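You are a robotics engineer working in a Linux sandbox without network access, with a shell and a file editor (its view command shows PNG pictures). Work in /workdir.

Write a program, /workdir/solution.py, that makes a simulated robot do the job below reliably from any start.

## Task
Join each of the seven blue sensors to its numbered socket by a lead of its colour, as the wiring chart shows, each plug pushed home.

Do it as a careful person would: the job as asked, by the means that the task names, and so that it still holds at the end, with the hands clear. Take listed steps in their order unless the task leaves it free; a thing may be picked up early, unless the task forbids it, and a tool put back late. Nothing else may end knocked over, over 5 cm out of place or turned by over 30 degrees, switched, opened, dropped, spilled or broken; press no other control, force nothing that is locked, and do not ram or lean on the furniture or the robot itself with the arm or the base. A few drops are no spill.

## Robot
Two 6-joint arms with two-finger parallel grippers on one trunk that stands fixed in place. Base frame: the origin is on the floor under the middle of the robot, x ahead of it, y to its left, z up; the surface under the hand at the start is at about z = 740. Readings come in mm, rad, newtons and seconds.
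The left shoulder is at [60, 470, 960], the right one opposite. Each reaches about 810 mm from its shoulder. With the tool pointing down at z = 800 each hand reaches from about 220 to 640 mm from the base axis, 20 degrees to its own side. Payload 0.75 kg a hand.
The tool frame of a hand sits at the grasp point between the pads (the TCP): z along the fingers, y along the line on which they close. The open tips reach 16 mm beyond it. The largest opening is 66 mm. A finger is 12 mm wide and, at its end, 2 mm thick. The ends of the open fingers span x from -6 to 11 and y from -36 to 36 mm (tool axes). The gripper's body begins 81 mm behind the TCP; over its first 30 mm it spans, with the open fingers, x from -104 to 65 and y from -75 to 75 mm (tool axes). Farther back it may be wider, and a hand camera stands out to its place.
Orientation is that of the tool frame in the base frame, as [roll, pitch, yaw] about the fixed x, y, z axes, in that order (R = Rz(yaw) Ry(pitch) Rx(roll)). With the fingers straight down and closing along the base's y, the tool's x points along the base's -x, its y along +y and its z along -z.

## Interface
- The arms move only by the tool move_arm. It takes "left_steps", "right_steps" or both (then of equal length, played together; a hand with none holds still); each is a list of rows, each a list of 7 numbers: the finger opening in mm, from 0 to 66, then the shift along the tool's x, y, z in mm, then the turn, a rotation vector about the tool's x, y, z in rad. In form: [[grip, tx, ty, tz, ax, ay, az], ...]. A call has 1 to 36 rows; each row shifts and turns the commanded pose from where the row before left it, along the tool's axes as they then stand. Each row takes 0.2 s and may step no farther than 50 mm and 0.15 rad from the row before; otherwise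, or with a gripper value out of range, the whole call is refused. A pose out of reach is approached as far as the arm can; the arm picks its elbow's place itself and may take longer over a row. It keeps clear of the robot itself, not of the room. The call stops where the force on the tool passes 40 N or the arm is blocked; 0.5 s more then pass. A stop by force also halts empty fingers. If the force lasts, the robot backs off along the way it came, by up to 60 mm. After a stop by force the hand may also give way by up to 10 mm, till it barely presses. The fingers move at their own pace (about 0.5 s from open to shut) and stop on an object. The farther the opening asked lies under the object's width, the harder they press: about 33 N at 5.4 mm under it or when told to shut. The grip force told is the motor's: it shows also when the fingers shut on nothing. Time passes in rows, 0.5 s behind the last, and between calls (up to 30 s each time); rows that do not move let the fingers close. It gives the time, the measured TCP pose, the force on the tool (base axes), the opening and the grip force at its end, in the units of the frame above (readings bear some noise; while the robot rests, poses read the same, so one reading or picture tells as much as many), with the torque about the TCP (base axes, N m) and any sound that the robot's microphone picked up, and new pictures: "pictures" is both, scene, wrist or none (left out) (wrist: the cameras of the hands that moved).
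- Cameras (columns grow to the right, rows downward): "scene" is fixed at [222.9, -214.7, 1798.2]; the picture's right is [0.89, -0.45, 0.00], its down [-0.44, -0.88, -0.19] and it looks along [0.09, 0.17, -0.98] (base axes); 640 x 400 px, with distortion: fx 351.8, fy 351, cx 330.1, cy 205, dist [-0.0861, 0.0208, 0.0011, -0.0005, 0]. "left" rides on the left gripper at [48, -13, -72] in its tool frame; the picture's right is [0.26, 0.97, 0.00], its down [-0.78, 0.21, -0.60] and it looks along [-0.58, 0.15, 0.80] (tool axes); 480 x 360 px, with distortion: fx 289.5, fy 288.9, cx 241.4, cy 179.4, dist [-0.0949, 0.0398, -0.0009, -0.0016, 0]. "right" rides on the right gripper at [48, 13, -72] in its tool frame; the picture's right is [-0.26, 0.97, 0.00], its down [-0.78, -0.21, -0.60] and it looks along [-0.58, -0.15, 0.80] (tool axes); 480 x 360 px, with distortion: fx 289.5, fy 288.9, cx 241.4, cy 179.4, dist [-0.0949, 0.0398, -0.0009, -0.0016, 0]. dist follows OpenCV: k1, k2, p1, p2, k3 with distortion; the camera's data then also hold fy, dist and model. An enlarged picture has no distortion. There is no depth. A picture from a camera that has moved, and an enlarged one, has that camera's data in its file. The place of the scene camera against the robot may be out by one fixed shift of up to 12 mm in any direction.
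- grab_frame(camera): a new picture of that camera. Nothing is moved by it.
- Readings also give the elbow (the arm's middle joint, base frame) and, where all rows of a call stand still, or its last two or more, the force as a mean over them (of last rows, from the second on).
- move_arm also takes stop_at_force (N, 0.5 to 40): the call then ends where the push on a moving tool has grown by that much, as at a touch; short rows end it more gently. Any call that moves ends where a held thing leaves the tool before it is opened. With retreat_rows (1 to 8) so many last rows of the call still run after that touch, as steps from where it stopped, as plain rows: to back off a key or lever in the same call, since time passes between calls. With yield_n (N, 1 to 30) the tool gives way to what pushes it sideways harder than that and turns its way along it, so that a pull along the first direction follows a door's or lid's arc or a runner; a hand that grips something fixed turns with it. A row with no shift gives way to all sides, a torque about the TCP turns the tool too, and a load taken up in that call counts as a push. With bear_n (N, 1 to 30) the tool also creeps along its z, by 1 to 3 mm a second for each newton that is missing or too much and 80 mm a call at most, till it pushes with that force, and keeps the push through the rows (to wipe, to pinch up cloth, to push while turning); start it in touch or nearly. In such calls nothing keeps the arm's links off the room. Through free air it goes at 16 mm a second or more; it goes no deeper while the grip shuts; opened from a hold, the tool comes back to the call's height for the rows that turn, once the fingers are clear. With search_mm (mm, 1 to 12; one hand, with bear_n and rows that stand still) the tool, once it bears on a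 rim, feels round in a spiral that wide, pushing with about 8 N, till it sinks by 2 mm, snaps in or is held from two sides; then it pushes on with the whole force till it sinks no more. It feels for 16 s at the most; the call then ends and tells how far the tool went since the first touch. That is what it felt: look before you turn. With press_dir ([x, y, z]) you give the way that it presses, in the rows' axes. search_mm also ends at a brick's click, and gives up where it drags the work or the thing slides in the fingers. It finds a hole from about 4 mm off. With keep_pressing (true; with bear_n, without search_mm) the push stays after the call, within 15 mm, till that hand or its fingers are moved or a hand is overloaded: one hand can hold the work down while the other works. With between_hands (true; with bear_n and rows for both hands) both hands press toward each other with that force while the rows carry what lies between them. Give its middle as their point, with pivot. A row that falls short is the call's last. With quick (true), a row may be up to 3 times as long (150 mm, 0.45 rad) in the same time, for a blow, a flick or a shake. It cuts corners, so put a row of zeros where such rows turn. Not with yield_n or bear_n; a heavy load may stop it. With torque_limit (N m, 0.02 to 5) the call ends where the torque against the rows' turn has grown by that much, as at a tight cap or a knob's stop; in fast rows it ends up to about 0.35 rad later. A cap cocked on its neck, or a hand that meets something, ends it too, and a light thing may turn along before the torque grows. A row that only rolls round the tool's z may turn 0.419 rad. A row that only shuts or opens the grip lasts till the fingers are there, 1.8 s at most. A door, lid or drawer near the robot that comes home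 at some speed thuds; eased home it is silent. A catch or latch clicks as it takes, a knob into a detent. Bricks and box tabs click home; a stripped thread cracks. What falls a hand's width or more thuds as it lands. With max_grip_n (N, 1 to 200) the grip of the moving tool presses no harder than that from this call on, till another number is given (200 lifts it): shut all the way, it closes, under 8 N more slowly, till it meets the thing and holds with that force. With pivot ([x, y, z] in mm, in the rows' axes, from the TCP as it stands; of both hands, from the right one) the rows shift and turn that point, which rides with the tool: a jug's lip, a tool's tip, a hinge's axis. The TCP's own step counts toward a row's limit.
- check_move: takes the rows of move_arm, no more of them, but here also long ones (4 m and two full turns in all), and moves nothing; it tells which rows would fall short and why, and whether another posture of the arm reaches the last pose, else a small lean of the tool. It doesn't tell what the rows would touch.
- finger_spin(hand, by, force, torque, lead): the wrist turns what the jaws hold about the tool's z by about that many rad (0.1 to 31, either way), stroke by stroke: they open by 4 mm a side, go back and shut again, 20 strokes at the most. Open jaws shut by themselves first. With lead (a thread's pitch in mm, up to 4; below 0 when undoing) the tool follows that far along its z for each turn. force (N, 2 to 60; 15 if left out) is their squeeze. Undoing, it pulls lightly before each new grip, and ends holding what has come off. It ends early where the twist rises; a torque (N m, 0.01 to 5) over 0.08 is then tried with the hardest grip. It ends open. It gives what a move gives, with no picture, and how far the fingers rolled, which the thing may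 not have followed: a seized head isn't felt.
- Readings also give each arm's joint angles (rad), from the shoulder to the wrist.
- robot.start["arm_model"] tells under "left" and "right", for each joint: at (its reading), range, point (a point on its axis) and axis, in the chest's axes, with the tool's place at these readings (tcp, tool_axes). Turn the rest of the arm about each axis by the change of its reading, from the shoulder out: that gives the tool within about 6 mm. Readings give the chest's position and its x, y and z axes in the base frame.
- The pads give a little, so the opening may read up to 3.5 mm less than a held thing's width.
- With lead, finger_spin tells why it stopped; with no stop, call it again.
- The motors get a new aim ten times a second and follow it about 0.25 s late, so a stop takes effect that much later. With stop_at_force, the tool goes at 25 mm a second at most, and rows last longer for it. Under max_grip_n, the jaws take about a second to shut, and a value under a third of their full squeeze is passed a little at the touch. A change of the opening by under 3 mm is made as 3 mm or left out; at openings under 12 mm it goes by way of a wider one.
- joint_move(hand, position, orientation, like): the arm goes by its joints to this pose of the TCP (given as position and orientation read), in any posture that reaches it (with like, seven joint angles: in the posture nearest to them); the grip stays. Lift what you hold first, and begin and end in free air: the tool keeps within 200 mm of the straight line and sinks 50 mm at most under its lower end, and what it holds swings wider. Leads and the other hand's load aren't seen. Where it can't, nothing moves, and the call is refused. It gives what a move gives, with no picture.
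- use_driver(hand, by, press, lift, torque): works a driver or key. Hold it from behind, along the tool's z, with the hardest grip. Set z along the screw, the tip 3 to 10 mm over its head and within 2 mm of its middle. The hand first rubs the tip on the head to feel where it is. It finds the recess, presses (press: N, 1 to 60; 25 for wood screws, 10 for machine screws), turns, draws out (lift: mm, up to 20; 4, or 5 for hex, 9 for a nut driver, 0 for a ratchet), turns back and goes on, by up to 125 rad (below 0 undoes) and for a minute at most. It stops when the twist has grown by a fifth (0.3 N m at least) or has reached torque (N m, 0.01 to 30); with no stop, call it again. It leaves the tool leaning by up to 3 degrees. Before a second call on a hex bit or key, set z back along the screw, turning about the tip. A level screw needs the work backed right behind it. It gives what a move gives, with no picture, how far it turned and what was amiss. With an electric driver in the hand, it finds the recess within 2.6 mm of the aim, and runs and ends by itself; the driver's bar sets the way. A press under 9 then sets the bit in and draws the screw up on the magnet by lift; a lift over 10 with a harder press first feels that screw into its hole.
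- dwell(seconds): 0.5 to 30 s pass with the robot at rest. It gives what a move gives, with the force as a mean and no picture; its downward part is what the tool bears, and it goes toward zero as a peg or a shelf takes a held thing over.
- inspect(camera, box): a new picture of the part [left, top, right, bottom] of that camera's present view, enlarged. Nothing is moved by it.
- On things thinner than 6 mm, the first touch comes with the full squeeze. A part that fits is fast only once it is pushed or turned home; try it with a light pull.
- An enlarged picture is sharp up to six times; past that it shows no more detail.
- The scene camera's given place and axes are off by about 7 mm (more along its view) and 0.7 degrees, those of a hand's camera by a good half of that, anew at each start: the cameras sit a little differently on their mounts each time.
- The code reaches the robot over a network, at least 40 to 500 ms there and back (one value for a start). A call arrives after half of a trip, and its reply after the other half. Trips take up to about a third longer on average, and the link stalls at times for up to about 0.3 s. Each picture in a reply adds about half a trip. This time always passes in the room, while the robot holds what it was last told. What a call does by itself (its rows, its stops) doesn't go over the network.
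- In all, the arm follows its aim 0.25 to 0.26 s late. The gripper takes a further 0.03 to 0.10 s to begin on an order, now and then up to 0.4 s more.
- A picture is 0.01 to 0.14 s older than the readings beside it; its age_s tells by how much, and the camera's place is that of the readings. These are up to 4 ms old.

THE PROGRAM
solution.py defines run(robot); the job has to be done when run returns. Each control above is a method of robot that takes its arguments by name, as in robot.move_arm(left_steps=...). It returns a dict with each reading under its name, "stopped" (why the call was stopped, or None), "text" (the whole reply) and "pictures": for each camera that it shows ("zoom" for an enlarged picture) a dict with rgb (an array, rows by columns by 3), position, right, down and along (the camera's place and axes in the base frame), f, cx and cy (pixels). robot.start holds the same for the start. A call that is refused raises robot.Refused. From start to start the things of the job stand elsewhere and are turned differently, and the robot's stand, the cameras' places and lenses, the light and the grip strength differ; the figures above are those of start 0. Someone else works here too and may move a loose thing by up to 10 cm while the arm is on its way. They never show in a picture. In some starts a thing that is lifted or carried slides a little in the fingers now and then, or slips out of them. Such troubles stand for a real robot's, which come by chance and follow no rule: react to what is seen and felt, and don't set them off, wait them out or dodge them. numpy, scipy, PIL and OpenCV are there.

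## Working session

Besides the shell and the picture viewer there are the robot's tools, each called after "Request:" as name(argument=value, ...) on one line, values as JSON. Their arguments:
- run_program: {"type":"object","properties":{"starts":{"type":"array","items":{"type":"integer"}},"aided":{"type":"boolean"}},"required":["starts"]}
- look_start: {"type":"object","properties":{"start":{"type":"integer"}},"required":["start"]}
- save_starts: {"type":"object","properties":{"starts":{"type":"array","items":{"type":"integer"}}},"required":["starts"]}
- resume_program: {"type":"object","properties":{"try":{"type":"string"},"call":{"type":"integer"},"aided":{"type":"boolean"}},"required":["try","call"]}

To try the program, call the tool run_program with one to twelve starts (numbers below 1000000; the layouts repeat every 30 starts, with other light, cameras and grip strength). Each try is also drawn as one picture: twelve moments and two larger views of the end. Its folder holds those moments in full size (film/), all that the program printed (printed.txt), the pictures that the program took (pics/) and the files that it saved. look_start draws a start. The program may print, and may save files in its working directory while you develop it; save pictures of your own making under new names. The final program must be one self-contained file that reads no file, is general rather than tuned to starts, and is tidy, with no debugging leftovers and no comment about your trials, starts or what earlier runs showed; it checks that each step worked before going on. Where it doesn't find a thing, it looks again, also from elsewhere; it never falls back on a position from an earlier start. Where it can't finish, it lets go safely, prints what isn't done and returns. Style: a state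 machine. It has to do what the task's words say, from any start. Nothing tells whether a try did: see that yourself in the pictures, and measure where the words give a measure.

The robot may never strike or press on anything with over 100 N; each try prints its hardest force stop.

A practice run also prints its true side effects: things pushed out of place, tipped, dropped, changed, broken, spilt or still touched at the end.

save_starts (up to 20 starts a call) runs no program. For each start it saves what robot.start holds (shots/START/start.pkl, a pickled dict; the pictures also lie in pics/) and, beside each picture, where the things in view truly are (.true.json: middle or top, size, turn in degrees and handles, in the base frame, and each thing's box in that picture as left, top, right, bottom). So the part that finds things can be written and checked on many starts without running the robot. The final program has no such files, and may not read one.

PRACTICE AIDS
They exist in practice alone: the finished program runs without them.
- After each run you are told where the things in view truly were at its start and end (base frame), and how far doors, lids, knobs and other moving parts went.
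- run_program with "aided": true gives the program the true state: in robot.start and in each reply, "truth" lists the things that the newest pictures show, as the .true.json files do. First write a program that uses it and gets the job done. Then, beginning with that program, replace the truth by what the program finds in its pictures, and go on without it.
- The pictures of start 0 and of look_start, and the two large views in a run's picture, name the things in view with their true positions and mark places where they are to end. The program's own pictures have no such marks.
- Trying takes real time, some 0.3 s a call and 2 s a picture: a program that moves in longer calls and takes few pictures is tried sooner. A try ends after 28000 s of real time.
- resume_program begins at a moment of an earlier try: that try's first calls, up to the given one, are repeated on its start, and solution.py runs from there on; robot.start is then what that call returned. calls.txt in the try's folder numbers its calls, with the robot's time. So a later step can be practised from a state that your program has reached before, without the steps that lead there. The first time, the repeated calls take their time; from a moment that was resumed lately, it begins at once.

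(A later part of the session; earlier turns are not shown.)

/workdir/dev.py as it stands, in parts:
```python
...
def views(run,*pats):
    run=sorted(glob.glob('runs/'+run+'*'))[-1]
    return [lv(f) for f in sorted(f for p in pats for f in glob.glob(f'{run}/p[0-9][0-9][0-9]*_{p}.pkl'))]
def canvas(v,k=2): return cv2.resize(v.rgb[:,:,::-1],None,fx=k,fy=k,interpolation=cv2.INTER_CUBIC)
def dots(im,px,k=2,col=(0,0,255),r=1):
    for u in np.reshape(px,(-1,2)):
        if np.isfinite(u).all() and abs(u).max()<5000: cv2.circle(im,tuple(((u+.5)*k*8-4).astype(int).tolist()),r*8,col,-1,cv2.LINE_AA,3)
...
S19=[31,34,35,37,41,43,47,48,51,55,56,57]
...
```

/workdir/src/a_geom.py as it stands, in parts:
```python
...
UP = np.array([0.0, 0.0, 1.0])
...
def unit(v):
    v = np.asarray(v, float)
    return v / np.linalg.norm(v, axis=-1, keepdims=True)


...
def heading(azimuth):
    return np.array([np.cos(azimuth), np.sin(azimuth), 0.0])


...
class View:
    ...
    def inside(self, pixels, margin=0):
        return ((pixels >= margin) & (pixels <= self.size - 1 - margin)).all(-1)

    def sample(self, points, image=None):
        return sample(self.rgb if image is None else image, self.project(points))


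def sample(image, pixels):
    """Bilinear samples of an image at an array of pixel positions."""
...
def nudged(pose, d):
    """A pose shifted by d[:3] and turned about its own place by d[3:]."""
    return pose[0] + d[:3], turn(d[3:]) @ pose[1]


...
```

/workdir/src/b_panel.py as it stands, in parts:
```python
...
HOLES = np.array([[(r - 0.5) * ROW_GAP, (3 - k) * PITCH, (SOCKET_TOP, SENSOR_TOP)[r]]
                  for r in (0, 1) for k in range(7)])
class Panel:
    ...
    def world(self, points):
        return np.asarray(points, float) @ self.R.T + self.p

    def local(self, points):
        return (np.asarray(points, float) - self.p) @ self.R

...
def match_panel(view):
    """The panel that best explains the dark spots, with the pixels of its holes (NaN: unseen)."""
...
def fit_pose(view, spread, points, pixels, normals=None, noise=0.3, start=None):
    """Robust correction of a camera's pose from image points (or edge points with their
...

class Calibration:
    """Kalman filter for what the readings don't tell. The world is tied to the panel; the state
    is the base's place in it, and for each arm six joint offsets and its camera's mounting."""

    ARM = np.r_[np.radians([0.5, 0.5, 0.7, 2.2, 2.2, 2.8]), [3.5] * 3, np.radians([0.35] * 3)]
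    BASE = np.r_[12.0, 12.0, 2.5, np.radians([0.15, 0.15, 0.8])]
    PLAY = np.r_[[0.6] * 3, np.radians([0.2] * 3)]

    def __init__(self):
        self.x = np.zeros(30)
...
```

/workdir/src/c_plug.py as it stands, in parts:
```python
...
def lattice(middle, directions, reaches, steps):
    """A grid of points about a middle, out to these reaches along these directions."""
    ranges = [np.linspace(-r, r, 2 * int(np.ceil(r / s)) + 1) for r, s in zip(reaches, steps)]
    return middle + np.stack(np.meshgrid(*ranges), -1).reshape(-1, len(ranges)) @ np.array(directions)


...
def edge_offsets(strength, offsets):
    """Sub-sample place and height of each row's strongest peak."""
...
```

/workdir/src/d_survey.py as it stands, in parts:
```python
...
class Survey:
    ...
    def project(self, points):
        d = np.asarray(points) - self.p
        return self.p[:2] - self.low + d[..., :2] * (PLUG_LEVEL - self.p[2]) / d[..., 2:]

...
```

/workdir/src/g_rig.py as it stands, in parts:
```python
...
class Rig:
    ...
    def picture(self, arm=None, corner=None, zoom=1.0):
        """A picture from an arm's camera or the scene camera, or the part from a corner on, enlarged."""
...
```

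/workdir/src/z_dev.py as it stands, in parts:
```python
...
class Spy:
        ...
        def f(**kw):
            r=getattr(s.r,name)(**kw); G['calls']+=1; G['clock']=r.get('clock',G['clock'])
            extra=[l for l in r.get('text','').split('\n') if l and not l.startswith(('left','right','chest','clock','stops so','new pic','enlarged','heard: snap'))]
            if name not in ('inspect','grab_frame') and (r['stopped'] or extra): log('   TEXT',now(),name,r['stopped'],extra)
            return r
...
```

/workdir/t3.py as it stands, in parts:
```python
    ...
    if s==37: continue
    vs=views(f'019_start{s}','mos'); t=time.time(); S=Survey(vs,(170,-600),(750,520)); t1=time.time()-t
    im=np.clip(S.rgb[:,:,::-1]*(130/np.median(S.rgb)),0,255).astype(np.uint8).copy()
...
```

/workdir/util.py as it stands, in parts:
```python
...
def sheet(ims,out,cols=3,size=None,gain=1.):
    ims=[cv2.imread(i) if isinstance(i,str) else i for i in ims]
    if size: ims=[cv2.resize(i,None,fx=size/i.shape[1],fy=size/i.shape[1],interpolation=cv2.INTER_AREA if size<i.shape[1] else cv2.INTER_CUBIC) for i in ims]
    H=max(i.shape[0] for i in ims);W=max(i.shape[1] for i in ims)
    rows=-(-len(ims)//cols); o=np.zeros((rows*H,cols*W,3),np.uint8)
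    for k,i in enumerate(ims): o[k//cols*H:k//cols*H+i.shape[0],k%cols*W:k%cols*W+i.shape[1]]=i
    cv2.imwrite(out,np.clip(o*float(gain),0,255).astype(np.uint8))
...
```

```bash
cd /workdir && cat dev.py show.py t5.py util.py && ls runs/019_start31 runs/019_start31/pics | head -80 && ./lg 021 '1,200'
```

```text
import glob,pickle,sys,json
for _f in sorted(glob.glob('src/[a-w]_*.py')): exec(compile(open(_f).read(),_f,'exec'))
from util import sheet
np.set_printoptions(precision=2,suppress=True,linewidth=200)
def lv(f):
    t=pickle.load(open(f,'rb')); v=View.__new__(View); v.__dict__=t[2]; v.name=f.split('/')[-1][1:-4]; v.cam=t[1]
    if v.rgb.ndim<3: v.rgb=cv2.imdecode(v.rgb,1)
    if t[3] is not None: v.panel=Panel(t[3]['p'],t[3]['yaw'])
    return v
def views(run,*pats):
    run=sorted(glob.glob('runs/'+run+'*'))[-1]
    return [lv(f) for f in sorted(f for p in pats for f in glob.glob(f'{run}/p[0-9][0-9][0-9]*_{p}.pkl'))]
def canvas(v,k=2): return cv2.resize(v.rgb[:,:,::-1],None,fx=k,fy=k,interpolation=cv2.INTER_CUBIC)
def dots(im,px,k=2,col=(0,0,255),r=1):
    for u in np.reshape(px,(-1,2)):
        if np.isfinite(u).all() and abs(u).max()<5000: cv2.circle(im,tuple(((u+.5)*k*8-4).astype(int).tolist()),r*8,col,-1,cv2.LINE_AA,3)
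def drawplug(im,v,p,k=2,col=(0,0,255)): dots(im,v.project(plug_edges(p,v.p)[0]),k,col)
def jac(h,q):
    a=forward(h,q); return np.stack([pose_change(a,forward(h,q+s))/1e-5 for s in 1e-5*np.eye(6)],1)
def plane(x,y,z,res):
    X,Y=np.meshgrid(np.arange(x[1],x[0],-res),np.arange(y[1],y[0],-res),indexing='ij'); return np.stack([X,Y,np.full(X.shape,float(z))],-1)
S19=[31,34,35,37,41,43,47,48,51,55,56,57]

def log(*a): print(*a)
def keep(*a): pass
def mkplug(t): return t and Plug(*t)
from dev import *
# show.py RUN names [a:b] [cols] [width]
vs=views(sys.argv[1],*sys.argv[2].split(','))
if len(sys.argv)>3 and sys.argv[3]!='-':
    if ':' in sys.argv[3]: a,b=sys.argv[3].split(':'); vs=[v for v in vs if int(a)<=int(v.name[:3])<=int(b)]
    else: vs=[v for v in vs if int(v.name[:3]) in map(int,sys.argv[3].split(','))]
W=int(sys.argv[5]) if len(sys.argv)>5 else 380; ims=[]
for v in vs:
    k=W/v.size[0]; im=cv2.resize(v.rgb[:,:,::-1],None,fx=k,fy=k,interpolation=cv2.INTER_AREA); im=np.clip(im*min(2,200/np.percentile(im,95)),0,255).astype(np.uint8)
    if getattr(v,'best',None): drawplug(im,v,mkplug(v.best),k)
    elif getattr(v,'guess',None): drawplug(im,v,mkplug(v.guess),k,(255,0,255))
    cv2.putText(im,v.name,(4,16),0,.5,(0,255,0),1); ims.append(im)
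sheet(ims,'v/a.png',int(sys.argv[4]) if len(sys.argv)>4 else 5); print(len(ims))
from dev import *
vs=views(sys.argv[1],*sys.argv[2].split(',')); vs=[v for v in vs if int(v.name[:3]) in map(int,sys.argv[3].split(','))]
ims=[]
for v in vs:
    im=canvas(v,1.3); im=np.clip(im*1.8,0,255).astype(np.uint8)
    a=np.linspace(0,6.28,16); ring=np.stack([np.cos(a),np.sin(a),0*a],1)*4.2
    if v.f[0]<1000: dots(im,v.project(v.panel.holes[:,None]+ring),1.3,(0,255,0))
    if getattr(v,'best',None): drawplug(im,v,mkplug(v.best),1.3)
    cv2.putText(im,v.name,(4,16),0,.5,(0,255,0),1); ims.append(im)
sheet(ims,'v/a.png',3,624)
import pickle, numpy as np, cv2, json
def proj(c,P):
    P=np.asarray(P,float); d=P-np.asarray(c['position'])
    z=d@np.asarray(c['along']); x=d@np.asarray(c['right'])/z; y=d@np.asarray(c['down'])/z
    k=c.get('dist')
    if k is not None:
        r2=x*x+y*y; g=1+k[0]*r2+k[1]*r2*r2+k[4]*r2**3
        x,y=x*g+2*k[2]*x*y+k[3]*(r2+2*x*x), y*g+k[2]*(r2+2*y*y)+2*k[3]*x*y
    return np.stack([c['f']*x+c['cx'],c.get('fy',c['f'])*y+c['cy']],-1)
def top(c,z=745,x=(150,800),y=(-650,550),res=1.0):
    X,Y=np.meshgrid(np.arange(x[1],x[0],-res),np.arange(y[1],y[0],-res),indexing='ij')
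    uv=proj(c,np.stack([X,Y,np.full_like(X,z,dtype=float)],-1)).astype(np.float32)
    return cv2.remap(c['rgb'],uv[...,0],uv[...,1],cv2.INTER_CUBIC)
import glob
def sheet(ims,out,cols=3,size=None,gain=1.):
    ims=[cv2.imread(i) if isinstance(i,str) else i for i in ims]
    if size: ims=[cv2.resize(i,None,fx=size/i.shape[1],fy=size/i.shape[1],interpolation=cv2.INTER_AREA if size<i.shape[1] else cv2.INTER_CUBIC) for i in ims]
    H=max(i.shape[0] for i in ims);W=max(i.shape[1] for i in ims)
    rows=-(-len(ims)//cols); o=np.zeros((rows*H,cols*W,3),np.uint8)
    for k,i in enumerate(ims): o[k//cols*H:k//cols*H+i.shape[0],k%cols*W:k%cols*W+i.shape[1]]=i
    cv2.imwrite(out,np.clip(o*float(gain),0,255).astype(np.uint8))
def load(run,pat='*'):
    return [pickle.load(open(f,'rb')) for f in sorted(glob.glob(f'{run}/**/p[0-9][0-9][0-9]_{pat}.pkl',recursive=True))]
def rays(c,uv):
    uv=np.asarray(uv,float).reshape(-1,2)
    K=np.array([[c['f'],0,c['cx']],[0,c.get('fy',c['f']),c['cy']],[0,0,1]])
    d=c.get('dist'); d=np.zeros(5) if d is None else np.asarray(d,float)
    n=cv2.undistortPointsIter(uv[:,None],K,d,None,None,(3,30,1e-9))[:,0]
    return np.c_[n,np.ones(len(n))]@np.array([c['right'],c['down'],c['along']])
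def onz(c,uv,z):
    d=rays(c,uv); return c['position']+d*((z-c['position'][2])/d[:,2])[:,None]
def find_holes(c):
    g=c['rgb'].astype(np.float32).mean(2); g=cv2.GaussianBlur(g,(0,0),.6)
    out=[]
    for th in range(14,90,3):
        n,lab,st,cen=cv2.connectedComponentsWithStats((g<th).astype(np.uint8),connectivity=4)
        for k in range(1,n):
            x,y,w,h,a=st[k]
            if a<25 or a>1500 or x<4 or y<4 or x+w>g.shape[1]-4 or y+h>g.shape[0]-4: continue
            m=(lab[y-4:y+h+4,x-4:x+w+4]==k).astype(np.uint8)
            M=cv2.moments(m,True); det=(M['mu20']*M['mu02']-M['mu11']**2)/a/a
            if det<=0 or a/(4*np.pi*np.sqrt(det))<.975: continue
            ev=np.linalg.eigvalsh([[M['mu20'],M['mu11']],[M['mu11'],M['mu02']]])
            if ev[1]>6*ev[0]: continue
            out.append((*cen[k],a,th))
    res=[]
    for o in sorted(out,key=lambda o:-o[2]):
        if all(np.hypot(o[0]-r[0],o[1]-r[1])>5 for r in res): res.append(o)
    return np.array(res).reshape(-1,4)
runs/019_start31:
calls.txt
film
film.png
log.txt
p001_all.pkl
p002_mos.pkl
p003_mos.pkl
p004_mos.pkl
p005_mos.pkl
p006_mos.pkl
p007_mos.pkl
p008_mos.pkl
p009_pan.pkl
p010_pan.pkl
p011_pan.pkl
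p012_chart.pkl
p013_z.pkl
p014_cal.pkl
p015_cal.pkl
p016_cal.pkl
p017_cal.pkl
p018_cal.pkl
p019_cal.pkl
p020_cal.pkl
p021_cal.pkl
p022_cal.pkl
p023_cal.pkl
pics
printed.txt
solution.py
truth.pkl

runs/019_start31/pics:
000_left.json
000_left.png
000_right.json
000_right.png
000_scene.json
000_scene.png
003_scene.json
003_scene.png
004_zoom.json
004_zoom.png
005_zoom.json
005_zoom.png
006_zoom.json
006_zoom.png
007_zoom.json
007_zoom.png
008_zoom.json
008_zoom.png
009_zoom.json
009_zoom.png
010_zoom.json
010_zoom.png
011_zoom.json
011_zoom.png
012_zoom.json
012_zoom.png
013_zoom.json
013_zoom.png
014_zoom.json
014_zoom.png
015_zoom.json
015_zoom.png
018_left.json
018_left.png
020_left.json
020_left.png
022_left.json
022_left.png
025_left.json
025_left.png
027_left.json
027_left.png
032_right.json
032_right.png
034_right.json
034_right.png
== find_panel t0#0
== calibrate t9#6
no match
cal 11 [-7.7 6.8 -9.0 -0.61 2.8 -1.18] 0.09 3.8
cal 12 [-0.80 -1.09 -0.29 0.01 -0.30 -0.14] 0.11 1.1
no match
no match
cal 12 [-11.4 -3.4 1.26 3.5 1.05 -2.3] 0.12 8.8
cal 11 [-3.8 -2.8 -0.98 0.04 -0.23 0.43] 0.18 5.8
cal 12 [-1.6 -0.62 -0.01 -0.10 -0.08 0.28] 0.72 6.4
cal 8 [-0.80 -1.29 0.93 0.19 -0.04 0.21] 0.14 6.7
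cal 11 [-0.97 -0.49 0.40 0.10 0.08 -0.13] 0.12 1.4
== read_chart t66#32
== survey t66#32
CHOSE 0 left 0.6 66.0 yellow [554.4 -354.8 747.2] [80.0 0.00 0.00] 0
== pick_up t66#40
 cand 0.55 0.52 [4.2 -2.1 -1.14] [0.27 -0.96 -0.01]
 p002
shut 2.9 [-62.9 -0.18 22.9] [0.99 0.00 -0.16]
== take_hanging t122#56
 cand 1.0 1.0 [1.04 1.6 23.3] [-0.01 -0.08 1.00]
 p003
watch t131#59 [346.6 8.1 928.7] [-0.01 -0.08 1.00] 1.0 [1.7 9.9 -360.4]
 cand 1.0 0.99 [-0.41 1.43 23.6] [0.00 -0.09 1.00]
 p004
watch t133#61 [345.1 7.9 928.9] [0.00 -0.09 1.00] 0.99 [0.30 9.8 -360.4]
 cand 1.0 0.99 [0.81 -0.04 1.08] [-0.02 -0.08 1.00]
 p005
watch t136#63 [345.9 7.9 930.0] [-0.02 -0.08 1.00] 0.99 [1.17 9.9 -359.7]
 cand 1.0 1.0 [0.70 -0.26 1.17] [-0.01 -0.08 1.00]
 p006
watch t138#65 [345.8 7.6 930.1] [-0.01 -0.08 1.00] 1.0 [1.18 9.7 -359.8]
shut left 13.4 [29.4 -1.9 18.6] [-0.90 0.01 -0.43]
 cand 1.0 0.89 [1.30 3.4 0.60] [-0.01 -0.06 1.00]
 p007
held left 13.4 [29.5 1.16 18.7] [-0.90 0.02 -0.43] 0.89
== plug_socket t143#70
 cand 1.0 0.85 [0.12 -0.15 0.31] [0.00 -0.02 1.00]
 p008
held left 13.4 [29.4 1.41 18.8] [-0.90 0.02 -0.43] 0.85
over 2 [-0.59 -0.35 1.8]
 push 4 [-0.02 -0.39 -3.1] [-0.30 -0.40 5.7] 
 push 8 [0.07 -0.62 -3.3] [-5.2 10.8 11.2] 
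 push 11 [0.07 -0.71 -3.5] [0.30 -2.6 13.1] 
 push 14 [0.32 -0.87 -3.6] [-2.1 3.6 16.4] 
 push 17 [0.87 -1.09 -3.7] [-3.8 5.8 18.5] 
 cand 1.0 0.86 [-0.16 -0.15 0.62] [0.03 -0.03 1.00]
 p011
held left 13.4 [29.6 2.0 17.8] [-0.92 -0.00 -0.40] 0.86
over 2 [-2.5 0.62 2.1]
 push 4 [-2.5 -1.40 -3.5] [-5.1 10.4 7.6] 
 push 8 [-2.5 -1.46 -3.6] [-0.50 -2.7 10.3] 
 push 11 [-2.5 -1.50 -3.6] [0.30 -0.60 14.3] 
 push 14 [-1.18 -2.1 -3.8] [-5.5 10.6 17.5] 
 push 17 [-1.45 -1.8 -3.9] [3.5 -7.5 8.3] 
 cand 1.0 0.87 [-0.14 -0.06 0.46] [0.04 -0.01 1.00]
 p014
held left 13.4 [29.9 2.0 16.6] [-0.93 -0.00 -0.37] 0.87
over 2 [0.98 -0.27 2.0]
 push 4 [2.5 -1.27 -3.8] [0.00 -3.2 7.5] 
 push 8 [1.6 -0.52 -3.8] [6.8 -12.2 1.30] 
 push 11 [1.7 -0.74 -3.9] [-3.5 8.9 15.6] 
 push 14 [1.8 -0.99 -3.9] [-3.0 4.8 16.8] 
 push 17 [1.8 -1.28 -4.0] [-4.8 8.4 19.9] 
 cand 1.0 0.87 [-0.07 0.06 0.45] [0.00 -0.00 1.00]
 p017
held left 13.4 [29.9 1.9 16.5] [-0.93 -0.00 -0.37] 0.87
over 2 [-0.58 1.21 2.0]
 push 4 [0.40 0.91 -4.0] [-5.6 11.1 10.3] 
 push 8 [0.45 0.72 -4.1] [-1.9 2.4 12.4] 
 push 11 [0.45 0.71 -4.1] [-1.40 2.0 14.1] 
 push 14 [0.70 0.55 -4.2] [-2.1 5.8 18.6] 
 push 17 [0.84 0.49 -4.1] [1.8 -5.8 16.0] 
 cand 1.0 0.84 [-0.06 -0.05 0.49] [0.01 0.00 1.00]
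 p020
held left 13.4 [29.8 1.7 16.1] [-0.93 0.01 -0.36] 0.84
over 2 [-0.48 -1.8 2.6]
 push 4 [-0.50 -3.1 -3.8] [4.1 -11.6 -0.60] 
 push 8 [-0.21 -3.3 -3.9] [-4.1 6.6 13.7] 
 push 11 [-0.23 -3.2 -3.8] [4.3 -10.3 4.4] 
 push 14 [1.42 -4.2 -4.6] [-4.2 8.9 16.0] 
 push 17 [1.31 -3.6 -4.4] [5.6 -9.7 8.2] 
 cand 1.0 0.89 [-0.41 -0.28 0.78] [0.04 -0.01 1.00]
 p023
held left 13.4 [29.8 1.8 14.7] [-0.95 0.00 -0.32] 0.89
Traceback (most recent call last):
 File "solution.py", line 1350, in run
 try: job.run(state)
 ~~~~~~~^^^^^^^
 File "solution.py", line 1298, in run
 state = getattr(self, state)()
 File "solution.py", line 1263, in plug_socket
 self.insert(main, hole, azimuth)
 ~~~~~~~~~~~^^^^^^^^^^^^^^^^^^^^^
 File "solution.py", line 1253, in insert
 raise Setback("the plug doesn't go home")
<run_path>.Setback: the plug doesn't go home

left [450.5 -58.5 833.6] [1.17 1.02 1.09 -1.6 0.89 2.0] 13.4
[357.5 -245.9 946.3] [0.10 0.37 2.1 1.34 1.5 0.66] 2.7
```

```bash
cd /workdir && ls runs/021_start15/*.pkl | head -40; python3 t5.py 021 over,fail,end 9,10,12,24,25,26 && echo ok
```

```text
runs/021_start15/p002_plug.pkl
runs/021_start15/p003_plug.pkl
runs/021_start15/p004_plug.pkl
runs/021_start15/p005_plug.pkl
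runs/021_start15/p006_plug.pkl
runs/021_start15/p007_plug.pkl
runs/021_start15/p008_plug.pkl
runs/021_start15/p009_over.pkl
runs/021_start15/p010_fail.pkl
runs/021_start15/p011_plug.pkl
runs/021_start15/p012_over.pkl
runs/021_start15/p013_fail.pkl
runs/021_start15/p014_plug.pkl
runs/021_start15/p015_over.pkl
runs/021_start15/p016_fail.pkl
runs/021_start15/p017_plug.pkl
runs/021_start15/p018_over.pkl
runs/021_start15/p019_fail.pkl
runs/021_start15/p020_plug.pkl
runs/021_start15/p021_over.pkl
runs/021_start15/p022_fail.pkl
runs/021_start15/p023_plug.pkl
runs/021_start15/p024_end.pkl
runs/021_start15/p025_end.pkl
runs/021_start15/p026_s.pkl
ok
```

View /workdir/v/a.png

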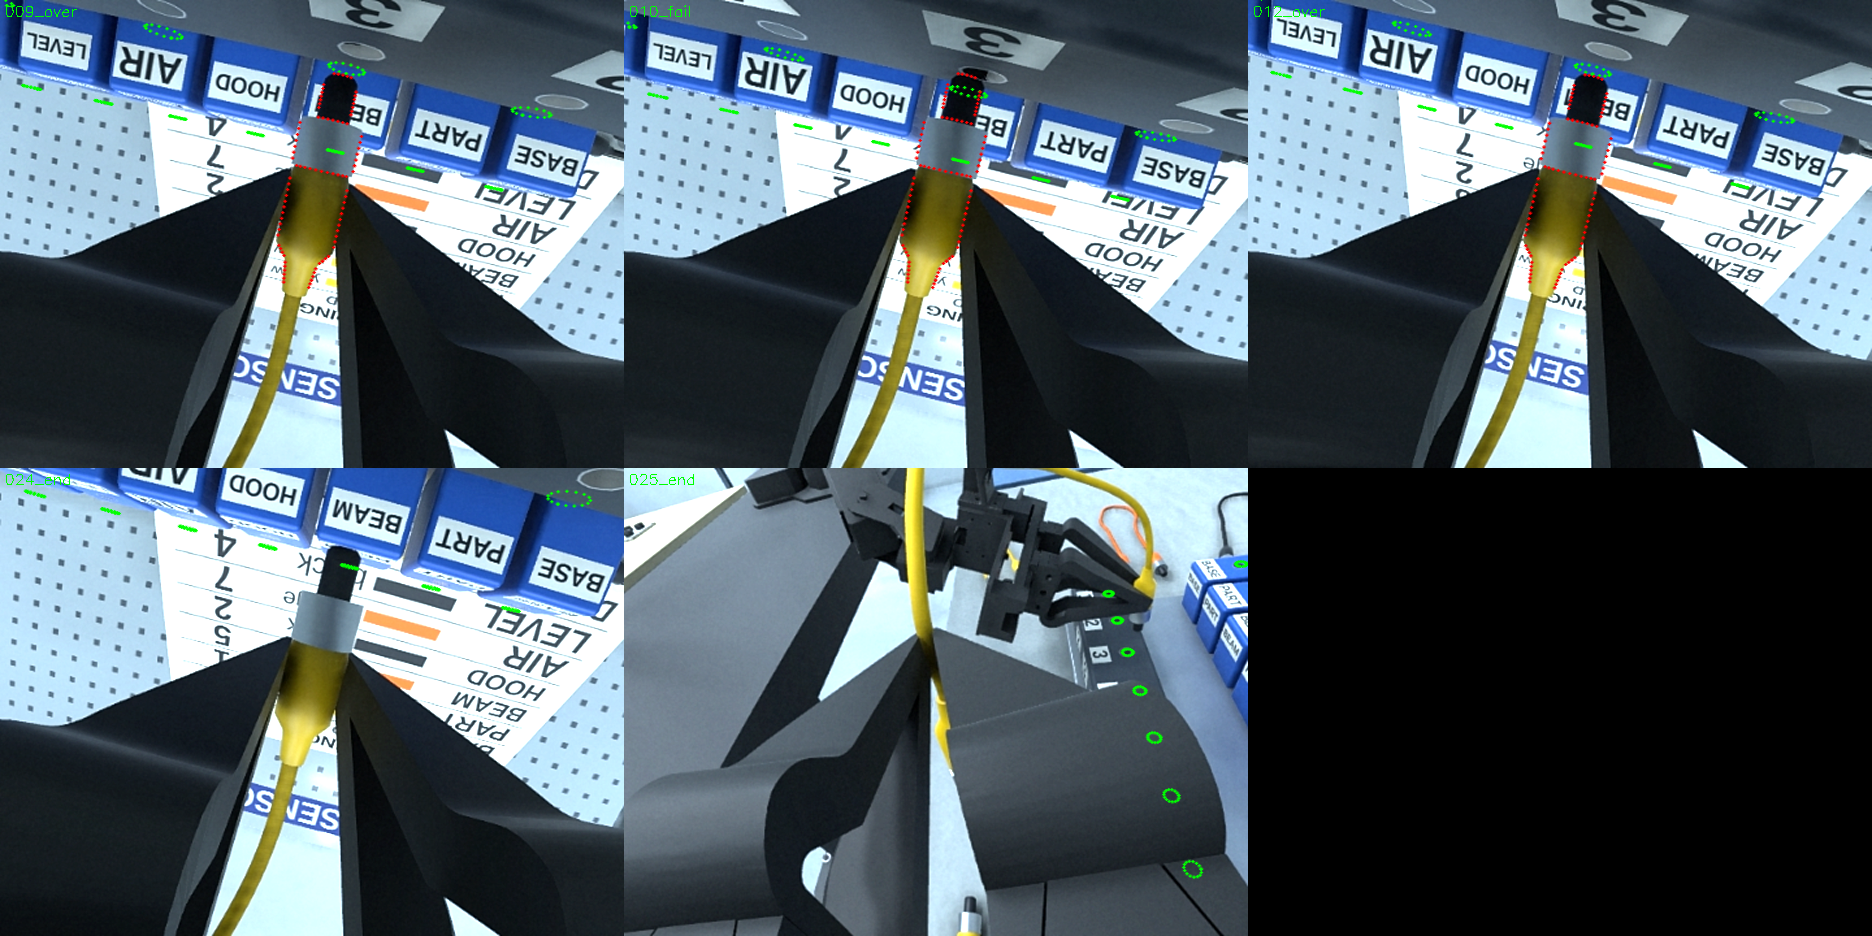

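```bash
cd /workdir && cat > t6.py <<'E'
from dev import *
ims=[]
for s in (31,47):
  for v in views(f'019_start{s}','cal'):
    im=canvas(v,1); im=np.clip(im*min(2,220/np.percentile(im,95)),0,255).astype(np.uint8)
    m=match_panel(v)
    if m: dots(im,m[1],1)
    cv2.putText(im,v.name,(4,16),0,.5,(0,255,0),1); ims.append(im)
sheet(ims,'v/a.png',5,384)
v=views('019_start31','cal')[0]; print(v.__dict__.keys())
E
python3 t6.py
```

```text
dict_keys(['rgb', 'p', 'R', 'f', 'c', 'dist', 'size', 'q', 'tool', 'name', 'cam', 'panel'])
```

View /workdir/v/a.png

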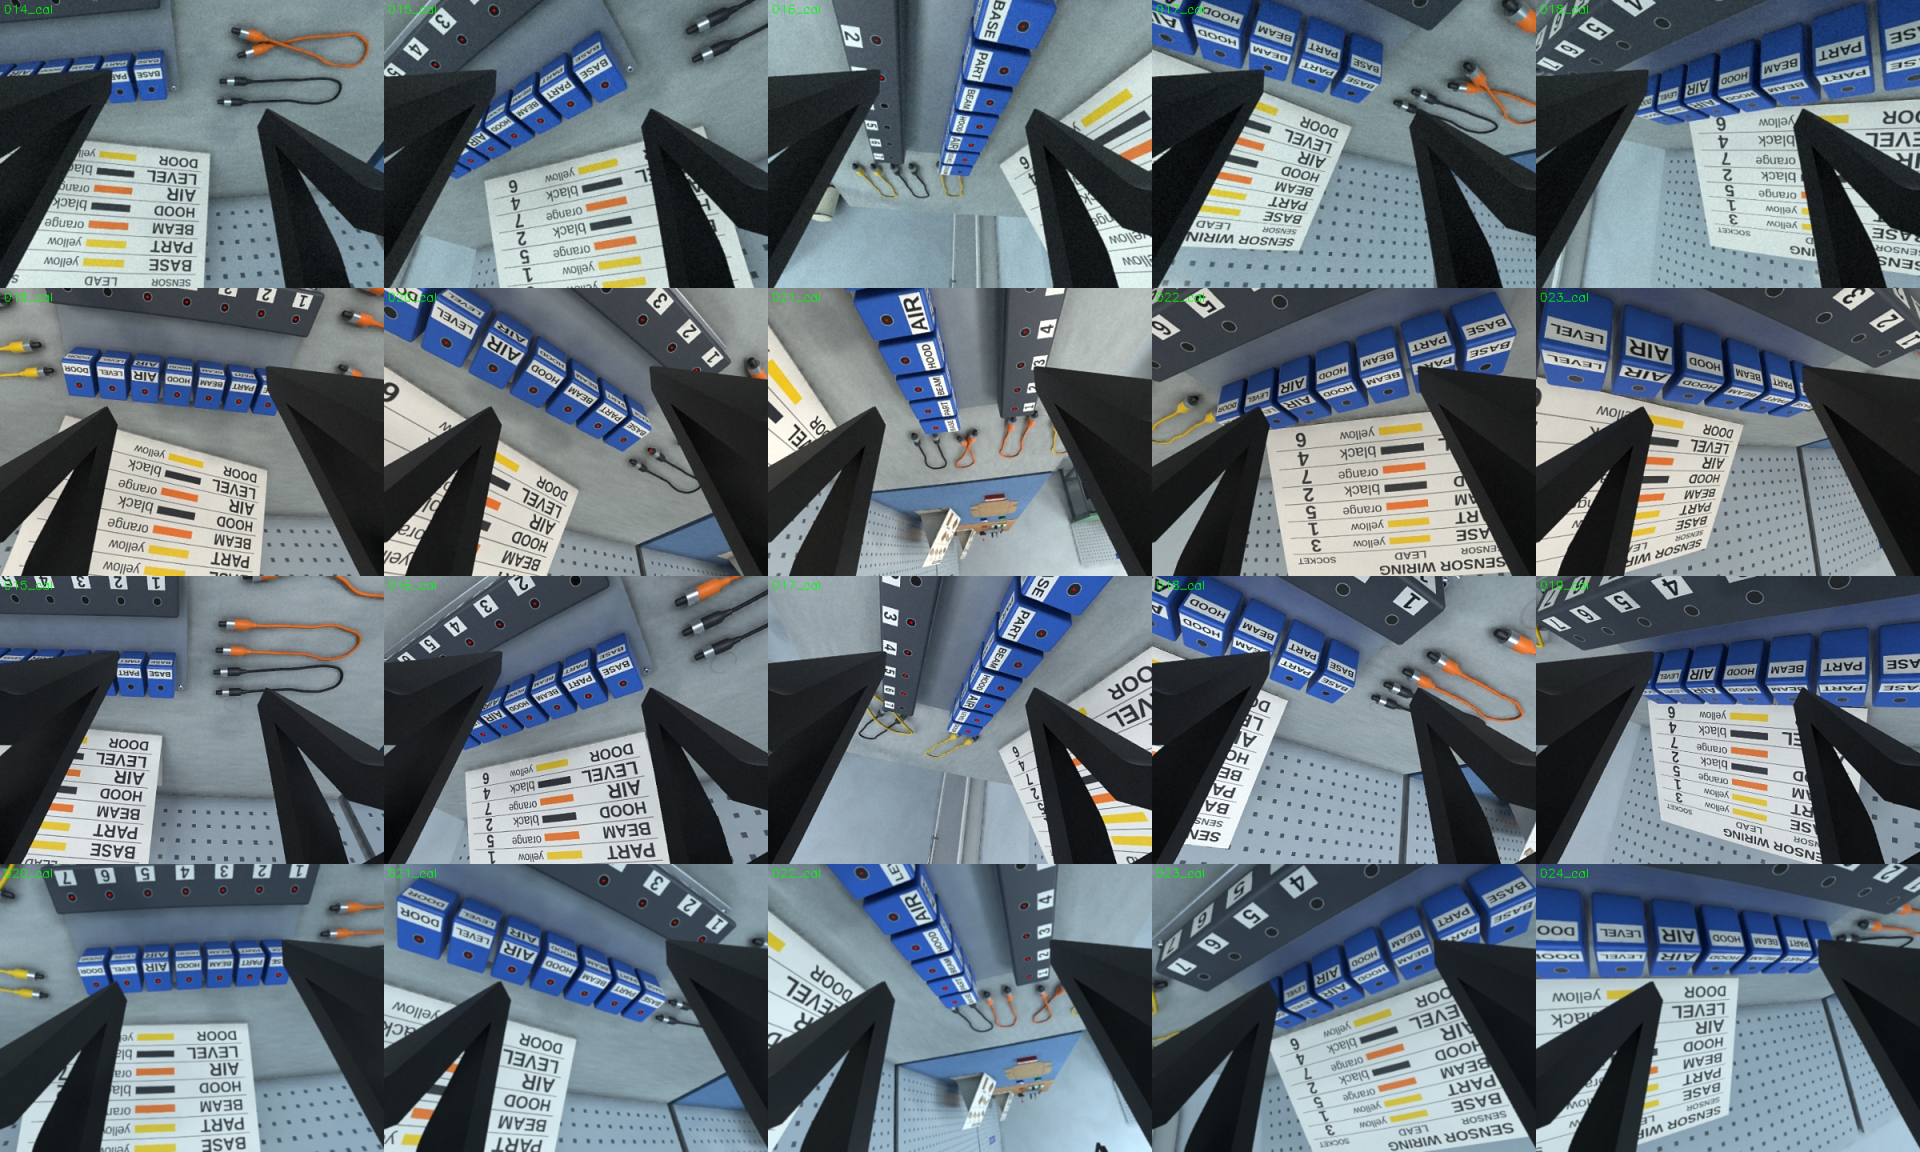

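```bash
cd /workdir && cat > t6.py <<'E'
from dev import *
acc={0:[],1:[],2:[],3:[]}
r=0.1
a,b=np.meshgrid(np.arange(25,-40,-r),np.arange(25,-25,-r),indexing='ij')
for s in S19:
  for v in views(f'019_start{s}','cal','z'):
    m=match_panel(v)
    if not m: continue
    pan,px=m; seen=np.isfinite(px[:,0])
    if seen.sum()<10: continue
    d,_,res=fit_pose(v,np.diag(np.r_[30,30,30,.2,.2,.2]**2),pan.holes[seen],px[seen])
    if res.std()>.3: continue
    v.p,v.R=nudged((v.p,v.R),d)
    g=v.rgb.astype(np.float32); g/=np.percentile(g,95)
    for k in np.nonzero(seen)[0]:
        P=pan.world(HOLES[k]+np.dstack([a,b,0*a]))
        if v.inside(v.project(P),1).all(): acc[k//7].append(v.sample(P,g))
        if k>=7 and pan.local(v.p)[0]<-60:
            P=pan.world(HOLES[k]+np.dstack([0*a-31.5,b,a-20]))
            if v.inside(v.project(P),1).all(): acc[2].append(v.sample(P,g))
ims=[]
for k in range(3):
    print(len(acc[k])); im=np.median(acc[k][::2],0); ims.append(np.clip(im[:,:,::-1]*255,0,255).astype(np.uint8)); np.save(f'v/med{k}.npy',im)
    g=im[:,:,0]
    pr=g[:,200:300].mean(1); d=np.gradient(ndimage.gaussian_filter1d(pr,2)); 
    print(k,'x',[(round(a[i,0]-(20 if k==2 else 0),1),round(d[i]*100,1)) for i in range(1,len(d)-1) if abs(d[i])>.002 and abs(d[i])>=max(abs(d[i-1]),abs(d[i+1]))])
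    rows=slice(400,500) if k<2 else slice(150,250)
    pr=g[rows].mean(0); d=np.gradient(ndimage.gaussian_filter1d(pr,2)); 
    print(k,'y',[(round(b[0,i],1),round(d[i]*100,1)) for i in range(1,len(d)-1) if abs(d[i])>.002 and abs(d[i])>=max(abs(d[i-1]),abs(d[i+1]))])
sheet(ims,'v/a.png',3)
E
python3 t6.py | sed 's/np.float64//g; s/np.float32//g; s/[()]//g'
```

```text
(no output)
```

```bash
cd /workdir && time python3 t6.py; free -m; dmesg 2>/dev/null | tail -3
```

```text
               total        used        free      shared  buff/cache   available
Mem:            3984         197        3897          13          28        3787
Swap:              0           0           0bash:  3834 Killed                     python3 t6.py

real	2m55.511s
user	2m0.973s
sys	0m59.618s
```

```bash
cd /workdir && sed -i 's/^r=0.1/r=0.2/; s/for s in S19:/for s in S19[:7]:/; s/acc\[k\/\/7\].append(v.sample(P,g))/acc[k\/\/7].append(v.sample(P,g).astype(np.float16))/; s/acc\[2\].append(v.sample(P,g))/acc[2].append(v.sample(P,g).astype(np.float16))/; s/np.median(acc\[k\]\[::2\],0)/np.median(np.float32(acc[k][::2]),0)/; s/g\[:,200:300\]/g[:,100:150]/; s/slice(400,500) if k<2 else slice(150,250)/slice(200,250) if k<2 else slice(75,125)/; s/(pr,2)/(pr,1)/g; s/>.002/>.004/g' t6.py && time timeout 300 python3 t6.py > v/o.txt; sed 's/np.float64//g; s/np.float32//g; s/[()]//g' v/o.txt
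```

```text
84
0 x [23.0, -0.5, 21.8, -0.4, 20.4, -0.5, 19.0, -1.9, 16.4, 0.8, 5.2, 1.7, 3.6, -2.0, -3.8, 2.5, -5.2, -2.0, -13.0, 11.7, -14.4, -6.5, -16.4, 2.6, -17.4, 2.5, -19.2, -1.7, -20.4, 1.0, -21.4, 1.4, -22.0, -1.7, -23.2, -2.1, -24.8, -3.5, -26.6, 7.2, -28.2, -11.4, -29.4, 0.6, -30.8, -1.5, -33.0, 5.6, -34.4, -0.8, -35.2, 0.5, -36.0, -0.4, -37.6, -1.3, -38.8, -0.9]
0 y [24.6, -0.5, 10.0, 10.3, 3.8, -3.6, 1.6, 0.6, 1.0, -1.2, -1.0, -2.7, -3.2, 6.6, -10.2, -10.7]
182
1 x [18.0, -2.5, 5.4, 1.0, 3.4, -1.0, -3.6, 1.2, -5.4, -1.2, -15.4, 7.9, -19.4, -4.3, -20.8, 1.1, -22.4, -0.8, -25.2, -0.5, -26.6, 4.1, -30.6, -8.1, -33.8, -1.0, -34.6, -1.0, -37.2, 3.5, -39.4, -1.3]
1 y [24.6, -0.7, 17.2, 8.0, 14.6, -3.9, 13.2, 2.7, 10.2, -1.1, 9.2, 1.1, 8.6, 1.2, 7.2, -1.5, 5.6, 1.4, 2.6, -1.4, 0.8, 1.9, -0.6, -2.2, -2.2, 1.7, -3.4, -1.8, -6.6, 1.2, -8.6, -1.6, -11.2, 0.5, -14.0, 2.0, -17.2, -7.8]
146
2 x [1.2, -3.9, -4.8, -0.8, -10.6, 3.0, -12.2, 1.9, -13.8, -0.7, -15.6, -0.7, -17.2, -0.4, -21.6, 0.9, -22.8, 0.6, -27.6, -2.3, -53.0, 0.4, -54.8, 0.5, -56.0, 0.4]
2 y [19.2, 1.4, 17.0, 2.8, 16.2, 2.9, 15.0, 0.9, 14.2, 0.7, 8.4, -0.4, 3.4, 0.6, 1.6, -0.7, 0.0, -0.5, -13.0, 0.6, -15.6, -3.5, -18.6, -0.7, -24.4, 0.7]
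real	0m28.058s
user	0m24.709s
sys	0m5.440s
```

View /workdir/v/a.png

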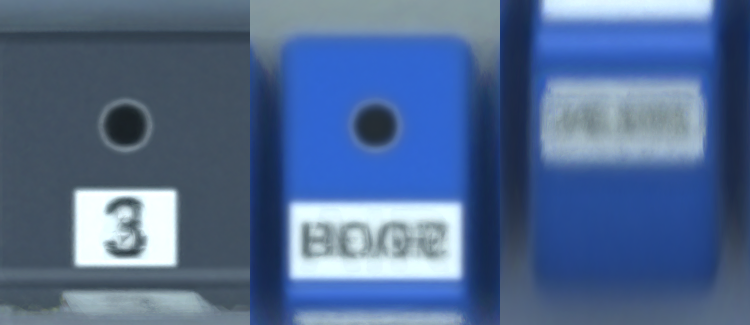

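```bash
cd /workdir && cat > t7.py <<'E'
from dev import *
# find front planes by sharpness
r=0.25
a,b=np.meshgrid(np.arange(5,-55,-r),np.arange(22,-22,-r),indexing='ij')
V=[]
for s in S19[:8]:
  for v in views(f'019_start{s}','cal'):
    m=match_panel(v)
    if not m: continue
    pan,px=m; seen=np.isfinite(px[:,0])
    if seen.sum()<10: continue
    d,_,res=fit_pose(v,np.diag(np.r_[30,30,30,.2,.2,.2]**2),pan.holes[seen],px[seen])
    if res.std()>.3: continue
    v.p,v.R=nudged((v.p,v.R),d); V.append((v,pan,seen))
ims=[]
for row in (0,1):
  for x in (-31,-32,-33,-34,-35):
    acc=[]
    for v,pan,seen in V:
      g=v.rgb.astype(np.float32); g/=np.percentile(g,95)
      for k in range(7*row,7*row+7):
        P=pan.world(HOLES[k]+np.dstack([0*a+x,b,a]))
        if seen[k] and pan.local(v.p)[0]<HOLES[k,0]-60 and v.inside(v.project(P[:130]),1).all(): acc.append(v.sample(P,g))
    if not acc: continue
    im=np.median(acc,0); ims.append(np.clip(im[:,:,::-1]*255,0,255).astype(np.uint8)); print(row,x,len(acc),np.std(acc,0)[:130].mean())
sheet(ims,'v/a.png',5)
E
timeout 300 python3 t7.py
```

```text
0 -31 16 0.07373688
0 -32 15 0.04896705
0 -33 15 0.07035202
0 -34 14 0.103193216
0 -35 14 0.111503415
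1 -31 177 0.15614836
1 -32 177 0.14586097
1 -33 177 0.13403358
1 -34 177 0.12103287
1 -35 177 0.12671368
```

View /workdir/v/a.png

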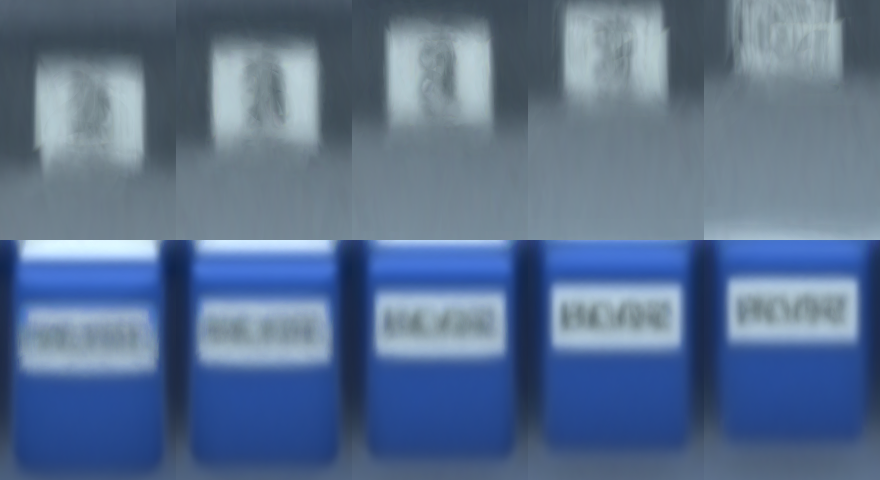

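```bash
cd /workdir && python3 - <<'E'
s=open('src/b_panel.py').read()
new='''
# The white labels by the holes: row, two opposite corners about the hole, and the way they face.
LABELS = ((0, (-28.1, -10.1, 0.0), (-13.0, 10.1, 0.0), UP),
          (1, (-30.6, -17.1, 0.0), (-15.4, 17.1, 0.0), UP),
          (1, (-34.3, -16.2, -22.0), (-34.3, 16.2, -6.3), np.array([-1.0, 0.0, 0.0])))
RIM_RADIUS = 4.8


def panel_marks():
    """Points on the labels' edges and the holes' rims, each with its outward direction, the way its
    face looks, and whether it is on a rim."""
    marks = []
    for row, low, high, facing in LABELS:
        middle, half = np.add(low, high) / 2, np.subtract(high, low) / 2
        u, v = np.diag(half)[half > 0]
        for hole in HOLES[7 * row:7 * row + 7]:
            for out, along in ((u, v), (-u, v), (v, u), (-v, u)):
                marks += [(hole + middle + out + t * along, unit(out), facing, 0) for t in (-0.7, -0.25, 0.25, 0.7)]
    for hole in HOLES:
        marks += [(hole + RIM_RADIUS * heading(a), heading(a), UP, 1) for a in np.arange(12) * np.pi / 6]
    return [np.array(column) for column in zip(*marks)]


class PanelFit:
    """Finds the correction of a camera's pose that lays the panel's labels and rims on a picture."""

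    MARKS = panel_marks()

    def __init__(self, view, panel, spread):
        self.view, self.spread = view, spread
        points, outward, facing, rim = self.MARKS
        points, outward, facing = panel.world(points), outward @ panel.R.T, facing @ panel.R.T
        sight = unit(view.p - points)
        shown = (((sight * facing).sum(1) > 0.12) & (sight @ view.R[:, 2] < -0.6)
                 & view.inside(view.project(points), -0.12 * view.f[0]))
        self.points, self.outward, self.rim = points[shown], outward[shown], rim[shown] > 0
        self.tangents = np.cross(facing, outward)[shown]
        red = view.rgb[..., 0].astype(np.float32)
        self.image = np.sqrt(cv2.GaussianBlur(red, (0, 0), 0.6) + 4)

    def pixels(self, d, points):
        return self.view.project(points, nudged((self.view.p, self.view.R), d))

    def guesses(self, count=4):
        """Corrections, well apart, at which the labels lie on bright patches."""
        edge, step = ~self.rim, self.view.f[0] / 100
        root = np.linalg.cholesky(self.spread)
        points = self.points[edge][::2]
        here = self.pixels(np.zeros(6), points)
        flow = np.stack([self.pixels(1e-3 * d, points) - here for d in root.T], -1) / 1e-3
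        weights = np.where(self.view.inside(here, -20), 1.0, 0.05)
        _, gains, ways = np.linalg.svd((flow * weights[:, None, None]).reshape(-1, 6), full_matrices=False)
        steps = step / gains[:3] * np.linalg.norm(weights)
        tries = lattice(np.zeros(6), ways[:3], [3.5] * 3, np.maximum(steps, 0.1))
        tries = tries[np.linalg.norm(tries, axis=1) < 3.8]
        soft = cv2.GaussianBlur(self.image, (0, 0), 0.5 * step)
        apart = self.pixels(np.zeros(6), points + 3.5 * self.outward[edge][::2]) - here
        scores = []
        for some in np.array_split(tries, 1 + len(tries) // 2000):
            at = here + (some @ flow.reshape(-1, 6).T).reshape(len(some), -1, 2)
            contrast = np.clip(sample(soft, at - apart) - sample(soft, at + apart), -3, 3)
            scores.append((contrast * self.view.inside(at)).sum(1) - (some ** 2).sum(1))
        scores, found = np.concatenate(scores), []
        while len(found) < count and np.isfinite(scores.max()):
            best = tries[scores.argmax()]
            found.append(root @ best)
            scores[np.linalg.norm((tries - best) @ ways[:3].T / steps, axis=1) < 4] = -np.inf
        return found

    def edges(self, d, reach):
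        """The marks that are found within a reach (px) of their places: points, pixels and normals."""
        pixels = self.pixels(d, self.points)
        across = self.pixels(d, self.points + self.outward) - pixels
        normals = unit(self.pixels(d, self.points + self.tangents) - pixels)[:, ::-1] * [1, -1]
        per_mm = (across * normals).sum(1)
        normals, per_mm = normals * np.sign(per_mm)[:, None], abs(per_mm)
        offsets = np.arange(-reach, reach + 0.1, 0.5)

        def look(shift):
            return sample(self.image, pixels[:, None] + (offsets + np.c_[shift])[..., None] * normals[:, None])

        wide = np.maximum(per_mm, 1.3)
        ridge = look(0.0) - (look(-wide) + look(wide)) / 2
        edge = look(-0.8) - look(0.8) - np.maximum(look(2 * wide) - look(0.8), 0)
        found, height = edge_offsets(np.where(self.rim[:, None], 2.5 * ridge, edge), offsets)
        good = (height > 0.8) & self.view.inside(pixels, 4)
        return self.points[good], (pixels + found[:, None] * normals)[good], normals[good]

    def refine(self, d):
        """The correction, its covariance and how many marks bear it out."""
        for reach in (7, 5, 3, 2, 2):
            points, pixels, normals = self.edges(d, reach)
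            if len(points) < 20:
                return d, self.spread, 0
            d, left_over, r = fit_pose(self.view, self.spread, points, pixels, normals, 0.2 + 0.1 * reach, d)
        return d, left_over, int((abs(r) < 0.5).sum())

    def best(self):
        if (~self.rim).sum() < 20:
            return np.zeros(6), self.spread, 0
        fits = [self.refine(d) for d in self.guesses()]
        return max(fits, key=lambda fit: fit[2] - fit[0] @ np.linalg.solve(self.spread, fit[0]))


class Calibration:'''
s=s.replace('\nclass Calibration:',new)
open('src/b_panel.py','w').write(s)
E
cat > t8.py <<'E'
from dev import *
import pickle
out=[];ims=[]
for s in map(int,sys.argv[1].split(',')):
  st=None
  for v in views(f'019_start{s}','cal'):
    sp=np.diag(np.r_[12,12,8,.05,.05,.05]**2)
    t=time.time(); F=PanelFit(v,v.panel,sp); d,l,n=F.best()
    ins=v.inside(F.pixels(d,F.points),4).sum()
    print(s,v.name,n,ins,d*np.r_[1,1,1,57,57,57],np.sqrt(np.diag(l))[:3],round(time.time()-t,2))
    im=canvas(v,1); im=np.clip(im*min(2,220/np.percentile(im,95)),0,255).astype(np.uint8); dots(im,F.pixels(d,F.points),1); cv2.putText(im,f'{n}/{ins}',(4,16),0,.6,(0,255,0),2); ims.append(im)
sheet(ims,'v/a.png',5,384)
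E
timeout 500 python3 t8.py 31,47
```

```text
31 014_cal 96 228 [ 9.91  9.68 -8.83  3.39 -5.03 -2.42] [1.24 1.17 0.86] 0.73
31 015_cal 248 411 [13.   11.12 -7.57  2.93 -5.24 -3.22] [0.36 0.24 0.2 ] 0.74
31 016_cal 357 438 [12.97  8.76 -6.66  3.11 -5.37 -2.74] [0.18 0.09 0.18] 0.62
31 017_cal 172 201 [ 6.19 13.07 -4.6   3.05 -4.85 -4.18] [0.28 0.41 0.4 ] 0.6
31 018_cal 52 328 [  8.77 -27.86  -5.35  -1.12  -1.57  -4.21] [0.38 0.36 0.31] 0.71
31 019_cal 350 406 [16.92 13.22 -8.25  0.02  0.79  7.49] [0.55 0.39 0.26] 0.74
31 020_cal 321 359 [18.59 14.89 -8.83  0.03  0.13  7.12] [0.28 0.23 0.13] 0.77
31 021_cal 286 329 [20.24 19.64 -8.18  1.2  -1.87  6.73] [0.22 0.12 0.23] 0.45
31 022_cal 99 393 [-6.67  3.48 -6.27 -1.2  -1.57  8.71] [0.28 0.33 0.31] 0.62
31 023_cal 244 340 [20.86 14.62 -8.6  -3.04 -2.13  5.06] [0.13 0.14 0.1 ] 0.62
47 015_cal 206 358 [-4.78 -5.63 -0.63 -0.41 -0.04  1.99] [0.66 0.55 0.51] 0.51
47 016_cal 336 468 [-6.17 -4.08 -1.39 -0.91  0.04  1.95] [0.29 0.22 0.22] 0.79
47 017_cal 394 428 [-6.18 -1.45 -1.96 -1.04  0.41  2.  ] [0.2  0.09 0.18] 0.74
47 018_cal 191 230 [-6.6  -5.95 -1.72 -1.22  0.05  1.85] [0.19 0.31 0.32] 0.45
47 019_cal 306 423 [-7.6  -3.56 -1.77 -1.61  0.72  1.93] [0.08 0.09 0.1 ] 0.71
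47 020_cal 366 476 [ -4.19  -3.13 -11.92   3.18  -0.31  -1.39] [0.39 0.35 0.21] 0.53
47 021_cal 329 407 [ -3.36  -0.16 -11.62   3.16  -0.58  -2.31] [0.27 0.21 0.15] 0.57
47 022_cal 271 349 [-4.13  0.63 -9.5   2.84 -0.96 -3.29] [0.24 0.12 0.23] 0.47
47 023_cal 275 423 [ -3.85  -5.35 -10.48   3.11   0.77  -1.33] [0.11 0.13 0.14] 0.64
47 024_cal 176 371 [  1.22 -46.51  -6.17   2.95  -0.79  -3.33] [0.19 0.19 0.16] 0.64
```

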